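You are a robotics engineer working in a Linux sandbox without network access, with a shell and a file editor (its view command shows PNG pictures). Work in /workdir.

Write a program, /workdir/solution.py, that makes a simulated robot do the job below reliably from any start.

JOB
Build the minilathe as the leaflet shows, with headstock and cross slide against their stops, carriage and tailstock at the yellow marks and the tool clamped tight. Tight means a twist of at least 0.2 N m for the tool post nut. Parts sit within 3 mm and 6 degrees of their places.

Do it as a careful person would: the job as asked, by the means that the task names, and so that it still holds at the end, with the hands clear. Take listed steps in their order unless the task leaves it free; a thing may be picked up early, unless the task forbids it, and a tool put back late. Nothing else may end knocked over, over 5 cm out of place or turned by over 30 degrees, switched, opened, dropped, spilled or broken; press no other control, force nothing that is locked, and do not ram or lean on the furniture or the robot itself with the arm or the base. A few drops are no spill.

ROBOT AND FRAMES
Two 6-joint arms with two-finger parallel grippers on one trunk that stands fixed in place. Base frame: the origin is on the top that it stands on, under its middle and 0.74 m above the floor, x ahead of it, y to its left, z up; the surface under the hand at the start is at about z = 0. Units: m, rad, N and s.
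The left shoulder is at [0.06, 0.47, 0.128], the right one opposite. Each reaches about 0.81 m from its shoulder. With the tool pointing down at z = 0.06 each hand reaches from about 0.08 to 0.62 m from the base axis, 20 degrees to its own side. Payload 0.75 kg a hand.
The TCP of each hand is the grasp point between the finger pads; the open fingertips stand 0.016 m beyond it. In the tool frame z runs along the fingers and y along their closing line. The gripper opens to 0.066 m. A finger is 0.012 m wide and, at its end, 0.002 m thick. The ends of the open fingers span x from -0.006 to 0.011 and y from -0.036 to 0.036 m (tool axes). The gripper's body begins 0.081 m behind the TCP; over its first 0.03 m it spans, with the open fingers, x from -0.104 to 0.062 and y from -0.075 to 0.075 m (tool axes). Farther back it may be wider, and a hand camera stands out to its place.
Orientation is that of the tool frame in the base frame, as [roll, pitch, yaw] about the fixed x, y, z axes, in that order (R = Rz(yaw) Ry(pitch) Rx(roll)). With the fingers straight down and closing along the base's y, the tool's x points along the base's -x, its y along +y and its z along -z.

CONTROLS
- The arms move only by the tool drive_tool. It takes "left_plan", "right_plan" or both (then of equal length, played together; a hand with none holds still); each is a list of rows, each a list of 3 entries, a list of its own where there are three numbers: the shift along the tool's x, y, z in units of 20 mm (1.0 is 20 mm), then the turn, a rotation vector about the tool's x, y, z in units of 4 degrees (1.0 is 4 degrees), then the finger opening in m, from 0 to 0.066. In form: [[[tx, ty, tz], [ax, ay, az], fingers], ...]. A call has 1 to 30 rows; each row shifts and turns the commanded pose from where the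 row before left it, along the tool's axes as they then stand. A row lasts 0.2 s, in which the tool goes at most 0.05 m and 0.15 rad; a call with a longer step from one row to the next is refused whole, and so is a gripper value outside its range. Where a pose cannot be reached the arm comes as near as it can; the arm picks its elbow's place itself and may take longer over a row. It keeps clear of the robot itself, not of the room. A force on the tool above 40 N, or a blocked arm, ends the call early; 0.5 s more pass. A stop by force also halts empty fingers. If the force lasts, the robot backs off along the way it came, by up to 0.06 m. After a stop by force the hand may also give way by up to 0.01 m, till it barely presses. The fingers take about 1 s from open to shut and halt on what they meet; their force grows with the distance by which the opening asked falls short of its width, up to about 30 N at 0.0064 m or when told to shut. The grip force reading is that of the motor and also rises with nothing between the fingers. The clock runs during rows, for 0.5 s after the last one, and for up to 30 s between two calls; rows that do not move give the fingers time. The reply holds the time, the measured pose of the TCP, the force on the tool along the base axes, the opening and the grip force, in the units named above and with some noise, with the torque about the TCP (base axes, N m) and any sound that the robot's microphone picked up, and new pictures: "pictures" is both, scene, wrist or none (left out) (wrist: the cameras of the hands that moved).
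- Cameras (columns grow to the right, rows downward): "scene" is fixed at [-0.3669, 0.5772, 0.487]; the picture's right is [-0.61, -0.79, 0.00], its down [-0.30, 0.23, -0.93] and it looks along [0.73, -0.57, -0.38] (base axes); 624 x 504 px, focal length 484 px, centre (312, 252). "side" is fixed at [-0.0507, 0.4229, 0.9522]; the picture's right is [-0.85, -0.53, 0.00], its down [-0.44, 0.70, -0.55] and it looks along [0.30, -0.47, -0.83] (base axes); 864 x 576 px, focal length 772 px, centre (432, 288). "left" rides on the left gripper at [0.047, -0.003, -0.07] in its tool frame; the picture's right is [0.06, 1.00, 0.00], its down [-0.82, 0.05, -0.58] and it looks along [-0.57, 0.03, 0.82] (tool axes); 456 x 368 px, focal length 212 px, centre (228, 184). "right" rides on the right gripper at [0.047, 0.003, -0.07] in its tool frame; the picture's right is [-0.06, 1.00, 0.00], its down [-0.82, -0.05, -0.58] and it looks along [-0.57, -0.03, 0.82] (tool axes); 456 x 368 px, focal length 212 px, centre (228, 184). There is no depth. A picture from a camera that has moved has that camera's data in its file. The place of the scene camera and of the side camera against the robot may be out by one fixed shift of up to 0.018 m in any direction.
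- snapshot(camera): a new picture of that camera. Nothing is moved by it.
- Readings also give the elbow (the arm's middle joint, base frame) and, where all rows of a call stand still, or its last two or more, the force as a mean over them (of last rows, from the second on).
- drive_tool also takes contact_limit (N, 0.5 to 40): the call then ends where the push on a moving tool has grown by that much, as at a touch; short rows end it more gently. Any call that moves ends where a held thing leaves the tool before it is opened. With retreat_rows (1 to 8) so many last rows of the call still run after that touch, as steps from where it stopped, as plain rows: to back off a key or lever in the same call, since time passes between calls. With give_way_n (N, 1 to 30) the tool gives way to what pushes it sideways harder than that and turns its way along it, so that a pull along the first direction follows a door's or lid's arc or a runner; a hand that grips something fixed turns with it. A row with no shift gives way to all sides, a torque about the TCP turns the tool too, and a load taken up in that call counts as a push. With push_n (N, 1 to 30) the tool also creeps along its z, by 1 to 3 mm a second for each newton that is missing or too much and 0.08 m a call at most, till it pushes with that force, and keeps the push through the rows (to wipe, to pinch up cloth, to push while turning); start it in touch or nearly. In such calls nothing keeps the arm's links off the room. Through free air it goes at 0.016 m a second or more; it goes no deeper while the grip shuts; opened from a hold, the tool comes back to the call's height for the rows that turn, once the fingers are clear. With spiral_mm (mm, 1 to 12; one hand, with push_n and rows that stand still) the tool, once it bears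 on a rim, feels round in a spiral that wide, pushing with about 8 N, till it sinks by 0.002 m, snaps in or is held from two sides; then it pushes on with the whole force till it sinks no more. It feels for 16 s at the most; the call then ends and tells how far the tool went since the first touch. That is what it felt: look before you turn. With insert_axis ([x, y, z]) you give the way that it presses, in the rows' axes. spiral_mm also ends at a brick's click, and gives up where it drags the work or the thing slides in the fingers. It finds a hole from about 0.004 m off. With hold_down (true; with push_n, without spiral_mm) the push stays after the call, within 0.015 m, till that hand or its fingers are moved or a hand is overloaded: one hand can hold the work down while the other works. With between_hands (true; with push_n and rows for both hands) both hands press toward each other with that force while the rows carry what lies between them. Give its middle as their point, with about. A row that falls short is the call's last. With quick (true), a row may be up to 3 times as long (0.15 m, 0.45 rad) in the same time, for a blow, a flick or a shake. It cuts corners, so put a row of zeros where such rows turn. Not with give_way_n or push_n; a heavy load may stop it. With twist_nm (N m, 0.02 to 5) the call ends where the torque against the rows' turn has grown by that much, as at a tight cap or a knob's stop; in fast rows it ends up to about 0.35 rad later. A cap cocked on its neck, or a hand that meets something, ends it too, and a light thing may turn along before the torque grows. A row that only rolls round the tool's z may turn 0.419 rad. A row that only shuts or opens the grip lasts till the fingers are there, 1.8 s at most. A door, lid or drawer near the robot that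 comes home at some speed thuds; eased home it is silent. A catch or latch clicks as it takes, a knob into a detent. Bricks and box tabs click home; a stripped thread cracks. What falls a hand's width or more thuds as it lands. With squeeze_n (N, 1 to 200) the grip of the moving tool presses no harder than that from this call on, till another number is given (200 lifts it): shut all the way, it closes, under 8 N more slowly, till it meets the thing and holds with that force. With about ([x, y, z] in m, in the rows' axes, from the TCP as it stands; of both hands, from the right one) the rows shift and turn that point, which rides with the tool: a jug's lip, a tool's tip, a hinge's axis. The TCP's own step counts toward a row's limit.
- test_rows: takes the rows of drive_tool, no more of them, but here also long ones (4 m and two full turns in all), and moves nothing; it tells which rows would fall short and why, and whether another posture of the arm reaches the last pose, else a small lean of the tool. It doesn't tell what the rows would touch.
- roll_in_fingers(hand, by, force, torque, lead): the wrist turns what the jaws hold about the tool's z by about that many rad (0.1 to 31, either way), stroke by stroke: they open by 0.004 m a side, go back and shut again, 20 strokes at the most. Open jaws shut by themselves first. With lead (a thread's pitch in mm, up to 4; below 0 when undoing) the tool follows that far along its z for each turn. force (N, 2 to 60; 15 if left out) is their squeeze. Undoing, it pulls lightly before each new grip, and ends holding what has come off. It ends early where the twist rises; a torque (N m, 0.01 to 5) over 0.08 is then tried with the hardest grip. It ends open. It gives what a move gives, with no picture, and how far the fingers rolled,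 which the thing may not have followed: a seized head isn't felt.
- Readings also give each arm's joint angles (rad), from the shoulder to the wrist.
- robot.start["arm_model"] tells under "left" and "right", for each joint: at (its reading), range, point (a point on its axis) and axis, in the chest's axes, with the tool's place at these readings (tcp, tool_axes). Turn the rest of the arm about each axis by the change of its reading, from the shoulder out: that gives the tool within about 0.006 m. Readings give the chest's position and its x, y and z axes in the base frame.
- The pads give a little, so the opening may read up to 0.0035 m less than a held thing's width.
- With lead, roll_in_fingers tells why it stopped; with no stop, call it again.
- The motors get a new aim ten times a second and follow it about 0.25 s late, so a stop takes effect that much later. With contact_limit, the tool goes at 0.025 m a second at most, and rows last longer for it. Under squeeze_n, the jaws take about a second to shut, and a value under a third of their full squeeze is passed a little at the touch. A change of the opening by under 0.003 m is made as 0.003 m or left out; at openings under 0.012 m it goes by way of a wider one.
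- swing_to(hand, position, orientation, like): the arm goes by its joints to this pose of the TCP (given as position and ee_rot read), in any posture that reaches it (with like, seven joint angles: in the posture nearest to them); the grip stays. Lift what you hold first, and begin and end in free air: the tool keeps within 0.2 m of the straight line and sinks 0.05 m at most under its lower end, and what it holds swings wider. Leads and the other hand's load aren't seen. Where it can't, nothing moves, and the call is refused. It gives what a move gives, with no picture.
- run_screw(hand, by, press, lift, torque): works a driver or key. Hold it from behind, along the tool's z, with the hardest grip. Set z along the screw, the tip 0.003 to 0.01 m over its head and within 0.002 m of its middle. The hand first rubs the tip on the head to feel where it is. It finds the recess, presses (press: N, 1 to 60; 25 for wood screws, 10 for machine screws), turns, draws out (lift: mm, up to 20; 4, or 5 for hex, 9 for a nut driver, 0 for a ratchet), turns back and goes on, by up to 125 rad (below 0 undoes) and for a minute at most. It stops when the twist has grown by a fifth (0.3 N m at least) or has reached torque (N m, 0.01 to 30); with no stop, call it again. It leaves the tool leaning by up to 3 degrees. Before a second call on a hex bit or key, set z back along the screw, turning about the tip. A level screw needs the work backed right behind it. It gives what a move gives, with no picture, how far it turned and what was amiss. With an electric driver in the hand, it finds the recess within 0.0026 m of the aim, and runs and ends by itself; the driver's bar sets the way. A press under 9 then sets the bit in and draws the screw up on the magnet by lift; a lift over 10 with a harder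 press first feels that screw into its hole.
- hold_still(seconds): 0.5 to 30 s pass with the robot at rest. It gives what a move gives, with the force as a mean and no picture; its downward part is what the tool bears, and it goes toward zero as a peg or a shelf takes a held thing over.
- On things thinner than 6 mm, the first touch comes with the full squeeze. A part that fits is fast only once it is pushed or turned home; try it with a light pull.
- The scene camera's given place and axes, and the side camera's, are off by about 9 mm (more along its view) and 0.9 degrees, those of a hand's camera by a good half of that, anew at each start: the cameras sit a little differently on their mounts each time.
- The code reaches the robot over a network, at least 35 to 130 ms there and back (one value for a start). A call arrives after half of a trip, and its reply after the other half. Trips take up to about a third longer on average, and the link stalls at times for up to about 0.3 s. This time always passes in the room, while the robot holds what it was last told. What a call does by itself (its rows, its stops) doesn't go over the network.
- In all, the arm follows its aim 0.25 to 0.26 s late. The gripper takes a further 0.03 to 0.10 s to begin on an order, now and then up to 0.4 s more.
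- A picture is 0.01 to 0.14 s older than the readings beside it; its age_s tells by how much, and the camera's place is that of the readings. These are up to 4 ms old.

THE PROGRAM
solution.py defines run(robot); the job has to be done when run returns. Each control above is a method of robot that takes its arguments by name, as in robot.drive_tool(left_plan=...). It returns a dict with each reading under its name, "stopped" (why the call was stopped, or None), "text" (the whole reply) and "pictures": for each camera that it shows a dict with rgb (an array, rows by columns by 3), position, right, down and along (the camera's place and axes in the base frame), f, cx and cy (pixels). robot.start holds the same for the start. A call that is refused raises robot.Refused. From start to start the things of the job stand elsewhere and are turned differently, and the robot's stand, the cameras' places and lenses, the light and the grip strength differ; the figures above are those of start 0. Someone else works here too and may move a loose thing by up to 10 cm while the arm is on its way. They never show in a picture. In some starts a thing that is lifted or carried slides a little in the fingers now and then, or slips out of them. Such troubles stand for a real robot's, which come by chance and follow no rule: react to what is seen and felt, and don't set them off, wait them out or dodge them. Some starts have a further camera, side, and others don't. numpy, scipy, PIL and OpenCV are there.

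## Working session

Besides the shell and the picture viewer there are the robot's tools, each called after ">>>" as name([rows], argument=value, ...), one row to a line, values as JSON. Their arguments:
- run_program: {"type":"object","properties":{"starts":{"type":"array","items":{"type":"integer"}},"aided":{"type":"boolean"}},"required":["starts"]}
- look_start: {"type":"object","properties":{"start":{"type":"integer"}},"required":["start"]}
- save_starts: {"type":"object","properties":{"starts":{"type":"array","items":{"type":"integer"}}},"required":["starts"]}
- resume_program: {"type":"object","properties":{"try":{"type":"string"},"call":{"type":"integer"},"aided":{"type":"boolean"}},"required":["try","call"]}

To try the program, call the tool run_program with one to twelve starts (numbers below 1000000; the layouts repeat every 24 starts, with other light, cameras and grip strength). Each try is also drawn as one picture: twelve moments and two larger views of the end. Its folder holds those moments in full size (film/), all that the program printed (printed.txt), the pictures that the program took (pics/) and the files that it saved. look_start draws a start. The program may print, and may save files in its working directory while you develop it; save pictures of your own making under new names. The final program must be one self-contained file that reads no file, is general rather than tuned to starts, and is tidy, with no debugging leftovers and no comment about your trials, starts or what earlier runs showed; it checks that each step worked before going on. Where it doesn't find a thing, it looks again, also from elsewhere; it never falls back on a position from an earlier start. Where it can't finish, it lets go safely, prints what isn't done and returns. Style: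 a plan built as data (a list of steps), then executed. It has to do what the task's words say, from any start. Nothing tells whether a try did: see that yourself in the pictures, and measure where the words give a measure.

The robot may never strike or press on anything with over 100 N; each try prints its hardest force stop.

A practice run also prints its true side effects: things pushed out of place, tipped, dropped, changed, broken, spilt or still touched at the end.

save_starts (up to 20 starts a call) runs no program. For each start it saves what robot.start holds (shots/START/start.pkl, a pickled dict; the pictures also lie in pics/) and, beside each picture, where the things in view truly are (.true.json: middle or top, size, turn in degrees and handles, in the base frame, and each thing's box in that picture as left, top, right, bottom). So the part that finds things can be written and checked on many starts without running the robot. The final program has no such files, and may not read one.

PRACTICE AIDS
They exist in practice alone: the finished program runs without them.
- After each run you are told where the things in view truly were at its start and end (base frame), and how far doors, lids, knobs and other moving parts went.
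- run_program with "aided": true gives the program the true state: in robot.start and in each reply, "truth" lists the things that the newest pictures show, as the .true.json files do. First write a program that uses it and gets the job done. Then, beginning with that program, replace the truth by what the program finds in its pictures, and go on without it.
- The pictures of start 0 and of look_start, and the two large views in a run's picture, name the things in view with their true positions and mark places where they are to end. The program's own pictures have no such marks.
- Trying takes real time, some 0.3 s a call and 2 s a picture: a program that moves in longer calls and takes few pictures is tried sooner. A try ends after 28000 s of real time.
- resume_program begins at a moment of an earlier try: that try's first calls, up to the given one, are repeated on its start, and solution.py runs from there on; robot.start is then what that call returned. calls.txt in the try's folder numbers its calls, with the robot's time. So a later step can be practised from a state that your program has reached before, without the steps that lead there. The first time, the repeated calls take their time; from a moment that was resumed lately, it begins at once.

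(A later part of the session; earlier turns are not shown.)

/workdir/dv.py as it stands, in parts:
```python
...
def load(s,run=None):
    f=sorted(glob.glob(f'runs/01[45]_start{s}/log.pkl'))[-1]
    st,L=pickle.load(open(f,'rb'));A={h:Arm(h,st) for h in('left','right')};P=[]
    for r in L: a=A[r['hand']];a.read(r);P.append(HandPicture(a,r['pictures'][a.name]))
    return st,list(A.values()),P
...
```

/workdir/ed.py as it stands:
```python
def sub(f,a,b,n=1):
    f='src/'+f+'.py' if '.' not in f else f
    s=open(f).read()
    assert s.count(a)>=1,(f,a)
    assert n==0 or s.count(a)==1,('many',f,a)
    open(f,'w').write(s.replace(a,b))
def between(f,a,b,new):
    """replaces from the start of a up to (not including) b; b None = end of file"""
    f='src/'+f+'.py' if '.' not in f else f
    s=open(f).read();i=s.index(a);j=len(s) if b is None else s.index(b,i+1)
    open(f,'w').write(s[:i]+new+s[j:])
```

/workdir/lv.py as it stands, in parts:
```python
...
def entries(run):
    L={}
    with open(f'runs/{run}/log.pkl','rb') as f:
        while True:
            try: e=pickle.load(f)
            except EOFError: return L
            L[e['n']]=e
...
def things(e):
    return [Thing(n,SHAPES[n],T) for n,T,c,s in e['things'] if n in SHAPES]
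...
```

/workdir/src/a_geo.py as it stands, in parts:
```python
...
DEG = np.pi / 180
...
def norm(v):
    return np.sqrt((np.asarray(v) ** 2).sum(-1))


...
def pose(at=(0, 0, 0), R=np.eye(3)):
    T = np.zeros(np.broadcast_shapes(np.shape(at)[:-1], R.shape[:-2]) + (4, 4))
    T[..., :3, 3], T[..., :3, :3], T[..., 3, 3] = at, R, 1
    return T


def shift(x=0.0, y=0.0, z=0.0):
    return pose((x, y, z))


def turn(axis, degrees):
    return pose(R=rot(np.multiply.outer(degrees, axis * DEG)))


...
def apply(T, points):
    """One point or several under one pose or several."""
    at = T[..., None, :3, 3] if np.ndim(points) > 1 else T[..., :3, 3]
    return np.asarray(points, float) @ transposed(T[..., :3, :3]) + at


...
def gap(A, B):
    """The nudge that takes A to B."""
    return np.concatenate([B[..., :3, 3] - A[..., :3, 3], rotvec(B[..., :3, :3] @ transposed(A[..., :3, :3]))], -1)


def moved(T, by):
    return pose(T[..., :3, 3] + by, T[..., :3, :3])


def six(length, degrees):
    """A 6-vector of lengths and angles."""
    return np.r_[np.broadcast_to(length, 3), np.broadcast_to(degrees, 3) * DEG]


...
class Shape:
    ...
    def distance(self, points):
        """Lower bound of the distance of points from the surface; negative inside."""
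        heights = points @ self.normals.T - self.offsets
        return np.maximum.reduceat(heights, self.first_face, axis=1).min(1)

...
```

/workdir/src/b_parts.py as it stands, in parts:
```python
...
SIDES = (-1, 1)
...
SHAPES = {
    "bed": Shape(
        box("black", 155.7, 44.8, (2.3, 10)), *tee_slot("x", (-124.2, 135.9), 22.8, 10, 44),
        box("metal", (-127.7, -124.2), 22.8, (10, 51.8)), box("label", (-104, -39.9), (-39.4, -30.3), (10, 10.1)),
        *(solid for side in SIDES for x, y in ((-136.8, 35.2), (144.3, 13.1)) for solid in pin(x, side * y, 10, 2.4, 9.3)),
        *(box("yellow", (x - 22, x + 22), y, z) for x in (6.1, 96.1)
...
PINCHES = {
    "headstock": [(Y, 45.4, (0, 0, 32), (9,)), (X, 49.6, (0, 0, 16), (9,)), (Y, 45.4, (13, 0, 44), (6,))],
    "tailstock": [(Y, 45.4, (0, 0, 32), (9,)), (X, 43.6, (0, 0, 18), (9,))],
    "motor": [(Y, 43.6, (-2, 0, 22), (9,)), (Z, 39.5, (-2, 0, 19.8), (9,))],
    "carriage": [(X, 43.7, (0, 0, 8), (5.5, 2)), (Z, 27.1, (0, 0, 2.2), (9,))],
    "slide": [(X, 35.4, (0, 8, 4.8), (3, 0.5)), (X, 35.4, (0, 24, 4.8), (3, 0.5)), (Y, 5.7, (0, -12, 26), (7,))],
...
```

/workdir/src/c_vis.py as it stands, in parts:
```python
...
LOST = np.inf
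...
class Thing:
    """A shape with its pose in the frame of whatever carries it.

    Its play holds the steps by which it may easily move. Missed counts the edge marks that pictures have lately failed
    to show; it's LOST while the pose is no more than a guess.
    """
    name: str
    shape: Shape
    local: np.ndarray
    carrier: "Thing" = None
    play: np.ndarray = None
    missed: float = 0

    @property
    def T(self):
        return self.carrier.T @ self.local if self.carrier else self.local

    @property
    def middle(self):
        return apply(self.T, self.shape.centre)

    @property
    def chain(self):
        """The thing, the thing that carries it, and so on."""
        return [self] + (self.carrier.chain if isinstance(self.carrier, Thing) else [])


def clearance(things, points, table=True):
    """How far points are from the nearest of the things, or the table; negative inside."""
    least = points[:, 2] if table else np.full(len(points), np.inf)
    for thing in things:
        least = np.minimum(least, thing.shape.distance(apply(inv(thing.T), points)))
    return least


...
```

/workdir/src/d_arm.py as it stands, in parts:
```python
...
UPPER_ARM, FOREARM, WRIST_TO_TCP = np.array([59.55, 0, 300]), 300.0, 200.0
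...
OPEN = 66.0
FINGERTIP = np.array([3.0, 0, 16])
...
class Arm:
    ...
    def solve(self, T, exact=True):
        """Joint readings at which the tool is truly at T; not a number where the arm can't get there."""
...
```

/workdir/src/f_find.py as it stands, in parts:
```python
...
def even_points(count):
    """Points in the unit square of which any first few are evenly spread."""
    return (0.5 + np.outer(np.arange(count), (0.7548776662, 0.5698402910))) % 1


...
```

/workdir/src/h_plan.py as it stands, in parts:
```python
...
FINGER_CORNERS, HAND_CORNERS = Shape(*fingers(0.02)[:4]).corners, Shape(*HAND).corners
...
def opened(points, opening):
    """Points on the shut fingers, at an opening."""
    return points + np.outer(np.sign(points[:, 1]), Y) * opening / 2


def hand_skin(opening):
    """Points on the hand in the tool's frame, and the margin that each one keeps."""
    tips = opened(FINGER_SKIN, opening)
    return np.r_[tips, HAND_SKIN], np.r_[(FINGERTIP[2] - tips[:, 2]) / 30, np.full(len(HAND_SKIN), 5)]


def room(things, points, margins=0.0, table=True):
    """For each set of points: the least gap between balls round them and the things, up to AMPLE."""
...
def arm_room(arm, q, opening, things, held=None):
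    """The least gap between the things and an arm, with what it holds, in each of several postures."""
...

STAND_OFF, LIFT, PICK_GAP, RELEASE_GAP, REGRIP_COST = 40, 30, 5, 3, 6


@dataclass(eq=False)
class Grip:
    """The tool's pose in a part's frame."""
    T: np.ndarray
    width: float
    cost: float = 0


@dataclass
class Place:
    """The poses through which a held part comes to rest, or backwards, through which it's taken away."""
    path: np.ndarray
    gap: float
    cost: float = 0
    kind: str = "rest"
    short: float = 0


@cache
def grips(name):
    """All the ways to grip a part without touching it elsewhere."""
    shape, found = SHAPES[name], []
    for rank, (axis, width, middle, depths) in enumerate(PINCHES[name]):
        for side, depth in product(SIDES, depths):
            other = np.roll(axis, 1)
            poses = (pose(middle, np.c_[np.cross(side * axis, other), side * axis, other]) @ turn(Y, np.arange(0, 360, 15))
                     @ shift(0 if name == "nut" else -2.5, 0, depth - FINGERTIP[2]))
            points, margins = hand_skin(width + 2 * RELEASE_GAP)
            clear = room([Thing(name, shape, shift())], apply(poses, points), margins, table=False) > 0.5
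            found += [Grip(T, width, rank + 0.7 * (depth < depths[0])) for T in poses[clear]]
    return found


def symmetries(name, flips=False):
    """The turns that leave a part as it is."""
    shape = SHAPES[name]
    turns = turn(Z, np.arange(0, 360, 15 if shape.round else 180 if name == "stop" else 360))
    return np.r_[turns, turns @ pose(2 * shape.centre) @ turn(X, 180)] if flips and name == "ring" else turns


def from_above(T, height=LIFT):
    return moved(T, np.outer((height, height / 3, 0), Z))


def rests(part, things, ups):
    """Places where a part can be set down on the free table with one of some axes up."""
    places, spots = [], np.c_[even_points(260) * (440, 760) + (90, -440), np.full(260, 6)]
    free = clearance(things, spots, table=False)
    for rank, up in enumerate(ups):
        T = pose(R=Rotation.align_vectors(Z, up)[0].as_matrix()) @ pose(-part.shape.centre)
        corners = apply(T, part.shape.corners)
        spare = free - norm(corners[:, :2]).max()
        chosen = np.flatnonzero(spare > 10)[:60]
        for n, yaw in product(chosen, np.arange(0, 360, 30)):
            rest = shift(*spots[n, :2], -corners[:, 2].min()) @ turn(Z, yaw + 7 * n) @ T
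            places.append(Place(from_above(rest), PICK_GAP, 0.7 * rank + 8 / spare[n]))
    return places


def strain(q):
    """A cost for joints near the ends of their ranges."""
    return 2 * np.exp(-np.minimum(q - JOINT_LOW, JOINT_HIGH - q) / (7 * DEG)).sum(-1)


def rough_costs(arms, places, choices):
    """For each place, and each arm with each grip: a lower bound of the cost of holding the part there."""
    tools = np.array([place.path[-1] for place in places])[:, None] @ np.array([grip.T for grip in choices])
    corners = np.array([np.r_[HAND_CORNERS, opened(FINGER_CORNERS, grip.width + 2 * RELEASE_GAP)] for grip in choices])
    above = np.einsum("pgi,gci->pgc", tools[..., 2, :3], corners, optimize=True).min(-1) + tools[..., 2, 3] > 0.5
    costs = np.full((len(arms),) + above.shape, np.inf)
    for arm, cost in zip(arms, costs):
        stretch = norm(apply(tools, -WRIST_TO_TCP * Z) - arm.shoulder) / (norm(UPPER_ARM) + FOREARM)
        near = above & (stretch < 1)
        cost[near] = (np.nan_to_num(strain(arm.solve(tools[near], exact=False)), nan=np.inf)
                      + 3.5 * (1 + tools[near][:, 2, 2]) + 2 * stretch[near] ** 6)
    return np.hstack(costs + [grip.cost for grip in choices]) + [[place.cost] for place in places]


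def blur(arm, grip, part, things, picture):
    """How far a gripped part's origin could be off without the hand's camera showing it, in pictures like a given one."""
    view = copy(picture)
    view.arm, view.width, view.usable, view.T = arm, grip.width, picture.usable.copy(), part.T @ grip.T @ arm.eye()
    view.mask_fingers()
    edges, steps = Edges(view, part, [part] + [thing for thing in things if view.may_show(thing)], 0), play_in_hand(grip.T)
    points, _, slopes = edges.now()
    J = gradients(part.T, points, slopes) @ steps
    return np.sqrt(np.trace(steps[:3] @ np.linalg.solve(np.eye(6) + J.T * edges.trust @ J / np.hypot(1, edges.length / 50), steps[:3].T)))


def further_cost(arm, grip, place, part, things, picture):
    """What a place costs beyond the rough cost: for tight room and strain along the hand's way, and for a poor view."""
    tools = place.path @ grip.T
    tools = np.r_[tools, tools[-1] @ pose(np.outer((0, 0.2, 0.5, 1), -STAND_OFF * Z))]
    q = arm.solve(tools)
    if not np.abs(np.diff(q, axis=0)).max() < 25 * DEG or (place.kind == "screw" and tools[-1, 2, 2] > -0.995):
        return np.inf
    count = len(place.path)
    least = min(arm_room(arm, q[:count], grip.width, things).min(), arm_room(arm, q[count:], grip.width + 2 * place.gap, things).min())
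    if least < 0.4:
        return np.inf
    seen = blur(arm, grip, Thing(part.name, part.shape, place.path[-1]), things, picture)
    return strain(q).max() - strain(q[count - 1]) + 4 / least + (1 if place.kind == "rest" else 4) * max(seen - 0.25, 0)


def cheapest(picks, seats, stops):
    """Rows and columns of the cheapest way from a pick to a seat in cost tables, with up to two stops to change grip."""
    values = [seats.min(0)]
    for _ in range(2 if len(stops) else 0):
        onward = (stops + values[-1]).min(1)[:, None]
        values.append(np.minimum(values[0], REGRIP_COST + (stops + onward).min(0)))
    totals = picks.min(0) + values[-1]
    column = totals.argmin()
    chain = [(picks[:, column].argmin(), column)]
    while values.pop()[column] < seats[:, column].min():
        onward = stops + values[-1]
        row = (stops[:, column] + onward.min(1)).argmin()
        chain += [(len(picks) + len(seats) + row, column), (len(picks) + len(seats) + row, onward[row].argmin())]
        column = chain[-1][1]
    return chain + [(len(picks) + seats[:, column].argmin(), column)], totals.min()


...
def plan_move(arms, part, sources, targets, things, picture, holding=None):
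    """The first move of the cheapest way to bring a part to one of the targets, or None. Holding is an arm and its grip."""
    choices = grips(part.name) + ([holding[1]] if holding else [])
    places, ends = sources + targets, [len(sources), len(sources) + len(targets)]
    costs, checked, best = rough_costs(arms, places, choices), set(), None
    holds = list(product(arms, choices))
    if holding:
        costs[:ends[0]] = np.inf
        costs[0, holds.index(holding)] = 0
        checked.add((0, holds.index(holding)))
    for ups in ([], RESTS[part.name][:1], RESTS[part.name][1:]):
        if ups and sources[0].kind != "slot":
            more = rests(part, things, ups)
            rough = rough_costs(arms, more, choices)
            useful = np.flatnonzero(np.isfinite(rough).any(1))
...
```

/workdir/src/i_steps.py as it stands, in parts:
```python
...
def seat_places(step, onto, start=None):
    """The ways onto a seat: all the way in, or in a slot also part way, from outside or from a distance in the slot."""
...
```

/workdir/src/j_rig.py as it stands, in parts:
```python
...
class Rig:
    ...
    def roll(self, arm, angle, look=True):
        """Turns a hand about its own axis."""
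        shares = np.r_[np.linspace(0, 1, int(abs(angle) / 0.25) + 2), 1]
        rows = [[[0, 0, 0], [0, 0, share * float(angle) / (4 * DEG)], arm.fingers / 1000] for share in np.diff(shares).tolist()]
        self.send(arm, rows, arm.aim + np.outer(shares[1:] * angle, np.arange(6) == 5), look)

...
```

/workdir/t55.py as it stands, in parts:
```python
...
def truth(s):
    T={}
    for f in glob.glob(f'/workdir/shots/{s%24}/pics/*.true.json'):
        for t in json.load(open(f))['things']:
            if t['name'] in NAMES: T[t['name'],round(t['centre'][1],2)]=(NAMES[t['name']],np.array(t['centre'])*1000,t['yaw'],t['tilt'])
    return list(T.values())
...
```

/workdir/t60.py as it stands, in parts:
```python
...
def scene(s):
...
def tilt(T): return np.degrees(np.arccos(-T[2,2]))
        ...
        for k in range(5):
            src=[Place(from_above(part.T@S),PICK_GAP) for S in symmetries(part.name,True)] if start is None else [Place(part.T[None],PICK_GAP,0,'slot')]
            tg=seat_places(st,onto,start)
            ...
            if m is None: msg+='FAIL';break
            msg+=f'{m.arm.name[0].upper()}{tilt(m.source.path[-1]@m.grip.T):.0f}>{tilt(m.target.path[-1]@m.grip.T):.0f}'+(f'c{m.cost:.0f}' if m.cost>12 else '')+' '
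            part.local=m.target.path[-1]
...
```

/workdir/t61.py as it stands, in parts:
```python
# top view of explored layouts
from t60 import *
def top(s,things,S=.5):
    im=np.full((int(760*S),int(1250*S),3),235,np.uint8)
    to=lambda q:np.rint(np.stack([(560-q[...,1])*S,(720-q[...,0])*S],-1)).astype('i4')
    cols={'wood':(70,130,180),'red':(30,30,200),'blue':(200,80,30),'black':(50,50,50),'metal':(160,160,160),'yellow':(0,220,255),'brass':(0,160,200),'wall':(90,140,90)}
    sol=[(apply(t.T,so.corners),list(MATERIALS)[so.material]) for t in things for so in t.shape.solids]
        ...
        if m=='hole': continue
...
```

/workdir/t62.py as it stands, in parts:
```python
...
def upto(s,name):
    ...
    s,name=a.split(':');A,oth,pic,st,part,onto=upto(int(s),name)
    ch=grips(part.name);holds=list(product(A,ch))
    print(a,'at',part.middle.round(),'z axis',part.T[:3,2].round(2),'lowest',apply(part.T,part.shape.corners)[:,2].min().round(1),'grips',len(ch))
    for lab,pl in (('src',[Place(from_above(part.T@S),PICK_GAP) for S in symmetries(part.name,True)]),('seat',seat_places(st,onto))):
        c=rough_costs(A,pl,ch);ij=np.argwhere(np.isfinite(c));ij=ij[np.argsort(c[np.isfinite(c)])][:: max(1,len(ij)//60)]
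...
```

```bash
cd /workdir; mkdir -p old/src9; cp src/*.py old/src9/
python3 - <<'EOF'
import json,glob
j=json.load(open(glob.glob('shots/0/pics/*scene.true.json')[0])); print({k:(v if k!='things' else v[:2]) for k,v in j.items()})
from lv import *
L=entries('025_start0'); e=[e for e in L.values() if e.get('truth')]; print(len(e), e[-1]['truth'] if e else None)
EOF
cat > e1.py <<'EOF'
from ed import *
between('h_plan','@dataclass\nclass Place:','def symmetries','''@dataclass
class Place:
    """The poses through which a held part comes to rest, or backwards, through which it's taken away.

    The gap is the room for each finger as it comes or goes. A part that lies askew is twisted into the last pose as the
    fingers shut.
    """
    path: np.ndarray
    gap: float
    cost: float = 0
    kind: str = "rest"
    short: float = 0
    askew: Thing = None


def pinched(name, axis, width, middle, depth, cost):
    """The grips all round a closing line that don't touch the part elsewhere."""
    other = np.roll(axis, 1)
    poses = (pose(middle, np.array([np.c_[np.cross(side * axis, other), side * axis, other] for side in SIDES]))[:, None]
             @ turn(Y, np.arange(0, 360, 15)) @ shift(0 if name == "nut" else -2.5, 0, depth - FINGERTIP[2])).reshape(-1, 4, 4)
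    points, margins = hand_skin(width + 2 * RELEASE_GAP)
    clear = room([Thing(name, SHAPES[name], shift())], apply(poses, points), margins, table=False) > 0.5
    return [Grip(T, width, cost) for T in poses[clear]]


@cache
def grips(name):
    """All the good ways to grip a part."""
    return [grip for rank, (axis, width, middle, depths) in enumerate(PINCHES[name]) for depth in depths
            for grip in pinched(name, axis, width, middle, depth, rank + 0.7 * (depth < depths[0]))]


@cache
def odd_grips(name):
    """Shallower grips, and grips away from the middle of the faces."""
    shape, found = SHAPES[name], []
    for rank, (axis, width, middle, depths) in enumerate(PINCHES[name]):
        asides = [] if shape.round else [by * np.roll(axis, n) for by in (-20, -9, 9, 20) for n in (1, 2)]
        for aside, less in [(0 * X, 2), (0 * X, 4)] + [(aside, 0) for aside in asides] + [(aside, 3) for aside in asides]:
            if shape.distance(middle + 1.2 * aside + np.outer(SIDES, axis) * (width / 2 - 1.2)).max() < 0.3 or not aside.any():
                found += pinched(name, axis, width, middle + aside, depths[-1] - less, rank + 2 + less / 3 + norm(aside) / 10)
    return found


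''')
between('h_plan','def rests(','def strain','''def pick_places(part):
    """The ways to take up a loose part: as it lies, or twisting it a little."""
    T = moved(part.T, Z * max(-apply(part.T, part.shape.corners)[:, 2].min(), 0))
    places = [Place(from_above(T @ twin), PICK_GAP) for twin in symmetries(part.name, flips=True)]
    for degrees in () if part.shape.round else (-26, -13, 13, 26):
        twisted = pose(part.middle) @ turn(Z, degrees) @ pose(-part.middle) @ T
        places.append(Place(from_above(twisted), 2 * PICK_GAP, 4 + abs(degrees) / 8, askew=Thing(part.name, part.shape, T)))
    return places


def rests(part, things, ups, avoided=()):
    """Places where a part can be set down on the free table with one of some axes up, well away from avoided things."""
    places, spots = [], np.c_[even_points(260) * (440, 760) + (90, -440), np.full(260, 6)]
    free = np.minimum(clearance(things, spots, table=False), clearance(avoided, spots, table=False) - 45)
    for rank, up in enumerate(ups):
        T = pose(R=Rotation.align_vectors(Z, up)[0].as_matrix()) @ pose(-part.shape.centre)
        corners = apply(T, part.shape.corners)
        spare = free - norm(corners[:, :2]).max()
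        chosen = np.flatnonzero(spare > 10)[:60]
        for n, yaw in product(chosen, np.arange(0, 360, 30)):
            rest = shift(*spots[n, :2], -corners[:, 2].min()) @ turn(Z, yaw + 7 * n) @ T
            places.append(Place(from_above(rest), PICK_GAP, 0.7 * rank + 8 / spare[n]))
    return places


''')
between('h_plan','def rough_costs','def blur','''def rough_costs(arms, places, choices):
    """For each place, and each arm with each grip: a lower bound of the cost of holding the part there."""
    tools = np.array([place.path[-1] for place in places])[:, None] @ np.array([grip.T for grip in choices])
    corners = np.array([np.r_[HAND_CORNERS, opened(FINGER_CORNERS, grip.width + 2 * RELEASE_GAP)] for grip in choices])
    lowest = np.concatenate([np.einsum("pgi,gci->pgc", some[..., 2, :3], corners, optimize=True).min(-1)
                             for some in np.array_split(tools, len(tools) // 100 + 1)]) + tools[..., 2, 3]
    costs = np.full((len(arms),) + lowest.shape, np.inf)
    for arm, cost in zip(arms, costs):
        stretch = norm(apply(tools, -WRIST_TO_TCP * Z) - arm.shoulder) / (norm(UPPER_ARM) + FOREARM)
        near = (lowest > 0.5) & (stretch < 1)
        cost[near] = (np.nan_to_num(strain(arm.solve(tools[near], exact=False)), nan=np.inf)
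                      + 3.5 * (1 + tools[near][:, 2, 2]) + 2 * stretch[near] ** 6)
    return np.hstack(costs + [grip.cost for grip in choices]) + [[place.cost] for place in places]


def hand_way(arm, grip, place, things):
    """The postures in which an arm holds a part along a place's path, and the least room on that and on the way out."""
    tools, count = place.path @ grip.T, len(place.path)
    q = arm.solve(np.r_[tools, tools[-1] @ pose(np.outer((0, 0.2, 0.5, 1), -STAND_OFF * Z))])
    if not np.abs(np.diff(q, axis=0)).max() < 25 * DEG or (place.kind == "screw" and tools[-1, 2, 2] > -0.995):
        return q, 0
    least = arm_room(arm, q[count:], min(grip.width + 2 * place.gap, OPEN), things + [place.askew] * bool(place.askew)).min()
    return q, min(least, arm_room(arm, q[:count], grip.width, things).min()) if least > LEAST_ROOM else 0


def fitting(arms, places, choices, things, count=1):
    """The first few of some grips, cheapest first, with which an arm has room at one of the places."""
    costs, holds, found = rough_costs(arms, places, choices), list(product(arms, choices)), []
    order = np.argsort(costs, axis=None)[:np.isfinite(costs).sum()]
    for row, column in zip(*np.unravel_index(order[::len(order) // 400 + 1], costs.shape)):
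        arm, grip = holds[column]
        if len(found) < count and grip not in found and hand_way(arm, grip, places[row], things)[1] > LEAST_ROOM:
            found.append(grip)
    return found


def can_hold(arms, name, places, things):
    return any(fitting(arms, places, kind(name), things) for kind in (grips, odd_grips))


''')
between('h_plan','def further_cost','def cheapest','''def further_cost(arm, grip, place, part, things, picture):
    """What a place costs beyond the rough cost: for tight room, strain, a poor view and likeness to failed tries."""
    q, least = hand_way(arm, grip, place, things)
    if least <= LEAST_ROOM:
        return np.inf
    seen = blur(arm, grip, Thing(part.name, part.shape, place.path[-1]), things, picture)
    failed = sum(4 * np.exp(-norm(gap(tool, place.path[-1] @ grip.T) / six(40, 25)) ** 2) for tool in part.failed_tries)
    return (strain(q).max() - strain(q[len(place.path) - 1]) + 4 / least + failed
            + (1 if place.kind == "rest" else 4) * max(seen - 0.25, 0))


''')
sub('h_plan','REGRIP_COST = 40, 30, 5, 3, 6','LEAST_ROOM, REGRIP_COST = 40, 30, 5, 3, 0.4, 6')
sub('h_plan','''    choices = grips(part.name) + ([holding[1]] if holding else [])
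''','''    choices = grips(part.name) + ([holding[1]] if holding else [])
    for places in (targets,) if holding else (sources, targets):
        if len(fitting(arms, places, choices, things, 2)) < 2:
            choices = choices + fitting(arms, places, odd_grips(part.name), things, 12)
''')
sub('c_vis','''    to show; it's LOST while the pose is no more than a guess.''','''    to show; it's LOST while the pose is no more than a guess. The failed tries are poses of the tool that held it.''')
sub('c_vis','''    missed: float = 0
''','''    missed: float = 0
    failed_tries: tuple = ()
''')
sub('t60.py',"src=[Place(from_above(part.T@S),PICK_GAP) for S in symmetries(part.name,True)] if","src=pick_places(part) if")
sub('t60.py',"msg+=f'{m.arm.name[0].upper()}","msg+='~'*bool(m.source.askew)+'*'*(m.grip not in grips(part.name))+f'{m.arm.name[0].upper()}")
sub('t62.py',"[Place(from_above(part.T@S),PICK_GAP) for S in symmetries(part.name,True)]","pick_places(part)")
sub('t62.py',"ch=grips(part.name);","ch=grips(part.name)+odd_grips(part.name);")
EOF
python3 e1.py; cat > t63.py <<'EOF'
from t62 import *
for a in sys.argv[1:]:
    s,name=a.split(':');A,oth,pic,st,part,onto=upto(int(s),name);t0=time.time();msg=a+' '
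    for k in range(4):
        m=plan_move(A,part,pick_places(part),seat_places(st,onto),oth,pic)
        if m is None: msg+='FAIL';break
        msg+='~'*bool(m.source.askew)+'*'*(m.grip not in grips(part.name))+f'{m.arm.name[0].upper()}{tilt(m.source.path[-1]@m.grip.T):.0f}>{tilt(m.target.path[-1]@m.grip.T):.0f}c{m.cost:.0f} '
        part.local=m.target.path[-1]
        if m.target.kind!='rest': break
    print(msg,f'{time.time()-t0:.0f}s',flush=True)
EOF
export OMP_NUM_THREADS=1; python3 t63.py 5:ring 6:stop 7:post 7:ring 12:ring 12:stop > /tmp/p1.txt & python3 t63.py 13:gear 16:post 18:tool 23:tailstock 20:tailstock; wait; cat /tmp/p1.txt
```

```text
{'time_s': 0.0, 'things': [{'name': 'lathe bed', 'centre': [0.332, -0.104, 0.026], 'size': [0.312, 0.09, 0.052], 'yaw': -90.0, 'tilt': 0, 'foot_top_z': [0.0, 0.052], 'box': [289, 254, 420, 318]}, {'name': 'headstock', 'centre': [0.367, -0.346, 0.05], 'size': [0.082, 0.046, 0.076], 'yaw': 64.0, 'tilt': 0, 'foot_top_z': [0.012, 0.088], 'box': [403, 224, 435, 256]}]}
235 [{'name': 'lathe bed', 'centre': [0.332, -0.104, 0.026], 'size': [0.312, 0.09, 0.052], 'yaw': -90.0, 'tilt': 0, 'foot_top_z': [0.0, 0.052]}, {'name': 'headstock', 'centre': [0.332, -0.005, 0.071], 'size': [0.082, 0.046, 0.076], 'yaw': -90.0, 'tilt': 0, 'foot_top_z': [0.033, 0.109]}, {'name': 'motor unit', 'centre': [0.333, 0.002, 0.12], 'size': [0.066, 0.044, 0.04], 'yaw': -90.0, 'tilt': 0, 'foot_top_z': [0.1, 0.14]}, {'name': 'gear guard', 'centre': [0.332, 0.032, 0.075], 'size': [0.021, 0.085, 0.131], 'yaw': -91.0, 'tilt': 0, 'foot_top_z': [0.01, 0.141]}, {'name': 'lathe chuck', 'centre': [0.332, -0.046, 0.081], 'size': [0.046, 0.046, 0.03], 'yaw': 0.0, 'tilt': 90, 'foot_top_z': [0.05, 0.113]}, {'name': 'carriage', 'centre': [0.332, -0.109, 0.049], 'size':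 [0.044, 0.08, 0.033], 'yaw': -91.0, 'tilt': 0, 'foot_top_z': [0.033, 0.066]}, {'name': 'cross slide', 'centre': [0.311, -0.109, 0.074], 'size': [0.036, 0.115, 0.051], 'yaw': -91.0, 'tilt': 0, 'foot_top_z': [0.049, 0.1]}, {'name': 'tool post', 'centre': [0.307, -0.108, 0.076], 'size': [0.036, 0.03, 0.012], 'yaw': -91.0, 'tilt': 0, 'foot_top_z': [0.07, 0.082]}, {'name': 'turning tool', 'centre': [0.304, -0.099, 0.078], 'size': [0.008, 0.054, 0.008], 'yaw': -91.0, 'tilt': 0, 'foot_top_z': [0.074, 0.082]}, {'name': 'clamp ring', 'centre': [0.306, -0.108, 0.086], 'size': [0.031, 0.031, 0.008], 'yaw': -76.0, 'tilt': 0, 'foot_top_z': [0.082, 0.09]}, {'name': 'tailstock', 'centre': [0.332, -0.207, 0.066], 'size': [0.059, 0.046, 0.067], 'yaw': -90.0, 'tilt': 0, 'foot_top_z': [0.033, 0.1]}, {'name': 'tail centre', 'centre': [0.332, -0.18, 0.082], 'size': [0.015, 0.015, 0.054], 'yaw': 1.0, 'tilt': 90, 'foot_top_z': [0.073, 0.09]}, {'name': 'end stop', 'centre': [0.332, -0.248, 0.031], 'size': [0.014, 0.046, 0.042], 'yaw': 89.0, 'tilt': 0, 'foot_top_z': [0.01, 0.052]}, {'name': 'handwheel', 'centre': [0.26, -0.108, 0.065], 'size': [0.035, 0.035, 0.016], 'yaw': -91.0, 'tilt': 90, 'foot_top_z': [0.043, 0.086]}, {'name': 'handwheel', 'centre': [0.332, -0.23, 0.082], 'size': [0.035, 0.035, 0.016], 'yaw': 104.0, 'tilt': 90, 'foot_top_z': [0.064, 0.099]}, {'name': 'tool post nut', 'centre': [0.306, -0.109, 0.096], 'size': [0.025, 0.025, 0.013], 'yaw': -77.0, 'tilt': 0, 'foot_top_z': [0.09, 0.103]}]
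13:gear FAIL 9s
16:post ~R30>30c18  1s
18:tool ~R2>0c19  3s
23:tailstock ~R45>45c10  0s
20:tailstock ~R30>30c37 R30>60c17 R30>30c5  6s
5:ring R1>0c9  4s
6:stop ~R45>45c32 L30>60c8  10s
7:post R6>0c7  1s
7:ring R2>0c9  4s
12:ring *R30>30c12  2s
12:stop ~R45>45c25 R15>15c4  5s
```

```bash
cd /workdir; export OMP_NUM_THREADS=1; sed -i 's/for degrees in () if part.shape.round else (-26, -13, 13, 26):/for degrees in ():/' src/h_plan.py; python3 t63.py 6:stop 12:stop 20:stop > /tmp/p1.txt & python3 t63.py 16:post 18:tool 23:tailstock 20:tailstock; wait; cat /tmp/p1.txt; python3 - <<'EOF'
import glob,json
from t55 import *
# where loose parts lie, over all layouts: distance to own base and truth
for n in('stop','tailstock'):
    print(n,[(s,*c.round().astype(int).tolist(),round(y),t) for s in range(24) for m,c,y,t in truth(s) if m==n])
EOF
```

```text
16:post *R30>30c19  2s
18:tool *R2>0c30 R0>0c9  6s
23:tailstock *R31>30c11  1s
20:tailstock *R30>30c36 R30>60c17 R30>30c5  6s
6:stop FAIL 10s
12:stop FAIL 3s
20:stop FAIL 9s
stop [(0, 321, -572, 21, -117, 0), (1, 323, -612, 21, -158, 0), (2, 193, -546, 21, 12, 0), (3, 417, -638, 13, -74, 98), (4, 384, -591, 21, -73, 0), (5, 401, -592, 21, -150, 0), (6, 348, -594, 21, -108, 0), (7, 231, -602, 21, -63, 0), (8, 190, -574, 33, -173, 0), (9, 267, -601, 21, 125, 0), (10, 249, -567, 7, 90, 90), (11, 219, -452, 33, 132, 0), (12, 206, -531, 21, -25, 0), (13, 271, -553, 29, -177, 25), (14, 233, -554, 33, -121, 0), (15, 250, -572, 33, -156, 0), (16, 266, -546, 33, -8, 0), (17, 313, -630, 21, 160, 0), (18, 256, -523, 21, 18, 0), (19, 265, -413, 33, 166, 0), (20, 238, -541, 21, 72, 0), (21, 179, -636, 21, -47, 0), (22, 190, -408, 21, 161, 0), (23, 255, -441, 33, -107, 0)]
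tailstock [(0, 420, -492, 46, -89, 0), (1, 512, -509, 34, -167, 0), (2, 332, -599, 34, 141, 0), (3, 540, -572, 30, 173, 90), (4, 381, -447, 46, 151, 1), (5, 498, -423, 34, -89, 0), (6, 452, -561, 34, -97, 0), (7, 359, -585, 25, 1, 90), (8, 356, -643, 34, -48, 0), (9, 426, -596, 23, -67, 70), (10, 515, -506, 34, 106, 0), (11, 449, -532, 34, -77, 0), (12, 392, -432, 46, -93, 0), (13, 456, -585, 34, -137, 0), (14, 431, -581, 34, -40, 2), (15, 466, -603, 23, -171, 90), (16, 377, -444, 46, -5, 0), (17, 415, -630, 34, 14, 0), (18, 487, -410, 34, -60, 0), (19, 525, -390, 34, 58, 0), (20, 296, -534, 23, 9, 90), (21, 375, -645, 23, 5, 90), (22, 421, -523, 34, -10, 1), (23, 456, -535, 34, 21, 0)]
```

```bash
cd /workdir; export OMP_NUM_THREADS=1; cat > e2.py <<'EOF'
from ed import *
sub('h_plan','for degrees in ():','for degrees in (-36, -18, 18, 36) * any(width < THIN for _, width, *_ in PINCHES[part.name]) * (not part.shape.round):')
sub('h_plan','''    if not np.abs(np.diff(q, axis=0)).max() < 25 * DEG or (place.kind == "screw" and tools[-1, 2, 2] > -0.995):
        return q, 0
''','''    unfit = (place.kind == "screw" and tools[-1, 2, 2] > -0.995) or (place.askew and grip.width > THIN)
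    if unfit or not np.abs(np.diff(q, axis=0)).max() < 25 * DEG:
        return q, 0
''')
sub('h_plan','''A part that lies askew is twisted into the last pose as the
    fingers shut.''','''A thin part that lies askew is twisted into the last pose as
    the fingers shut.''')
sub('h_plan','LEAST_ROOM, REGRIP_COST = 40, 30, 5, 3, 0.4, 6','LEAST_ROOM, THIN, REGRIP_COST = 40, 30, 5, 3, 0.4, 16, 6')
sub('h_plan','2 * PICK_GAP, 4 + abs(degrees) / 8','2.5 * PICK_GAP, 5 + abs(degrees) / 8')
sub('h_plan','range(2 if len(stops) else 0)','range(3 if len(stops) else 0)')
sub('h_plan','with up to two stops','with up to three stops')
EOF
python3 e2.py; python3 t63.py 6:stop 12:stop  > /tmp/p1.txt & python3 t63.py 18:tool 21:stop 2:stop 8:stop; wait; cat /tmp/p1.txt; python3 t62.py 12:stop 20:stop | sed 's/np.float64//g'
```

```text
18:tool ~*R2>0c29  10s
21:stop R30>30c16 R15>15c4  4s
2:stop R30>30c6  0s
8:stop R2>0c17 R0>0c7  6s
6:stop ~R44>45c56 R45>45c19 L30>30c5  25s
12:stop ~R30>30c29 R15>15c4  5s
12:stop at [ 206. -527.   20.] z axis [ 0. -0.  1.] lowest -0.6 grips 1488
   src 1506 {'r:room': (13, (-0.4)), 'r:table/foot': (44, (-1.2)), 'r:reach': (1, -99), 'r:OK': (2, (6.5)), 'r:right tray': (1, (-0.0))}
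   seat 774 {'r:OK': (14, (6.1)), 'r:slide': (1, (-9.7)), 'r:tailstock': (27, (-4.5)), 'r:nut': (2, (-7.5)), 'r:motor': (2, (-18.6)), 'l:chuck': (1, (-10.1)), 'l:centre': (1, (-7.6)), 'r:post': (1, (-9.4)), 'r:centre': (2, (-6.8)), 'r:bed': (8, (-0.4)), 'l:slide': (1, (-9.8)), 'l:table/foot': (1, (-18.5)), 'l:motor': (1, (-21.0)), 'r:reach': (2, -99), 'l:reach': (1, -99)}
20:stop at [ 239. -537.   19.] z axis [-0.01 -0.    1.  ] lowest -2.0 grips 1488
   src 1568 {'r:room': (29, (-10.2)), 'r:OK': (4, (8.7)), 'r:table/foot': (25, (-5.4)), 'r:right tray': (2, (0.2)), 'r:reach': (1, -99)}
   seat 216 {'r:post': (2, (-9.4)), 'r:slide': (6, (-8.9)), 'r:tailstock': (8, (-3.5)), 'r:motor': (8, (-14.0)), 'r:chuck': (2, (-10.0)), 'r:centre': (5, (-6.2)), 'l:post': (1, (-9.4)), 'l:slide': (7, (-7.9)), 'l:tailstock': (6, (-3.5)), 'l:centre': (4, (-6.8)), 'l:nut': (5, (-7.8)), 'r:nut': (2, (-8.2)), 'r:ring': (1, (-8.3)), 'r:table/foot': (2, (-15.2)), 'r:bed': (1, (-11.5)), 'l:chuck': (2, (-9.7)), 'l:bed': (1, (-13.6)), 'l:motor': (7, (-17.5)), 'l:table/foot': (2, (-20.8))}
```

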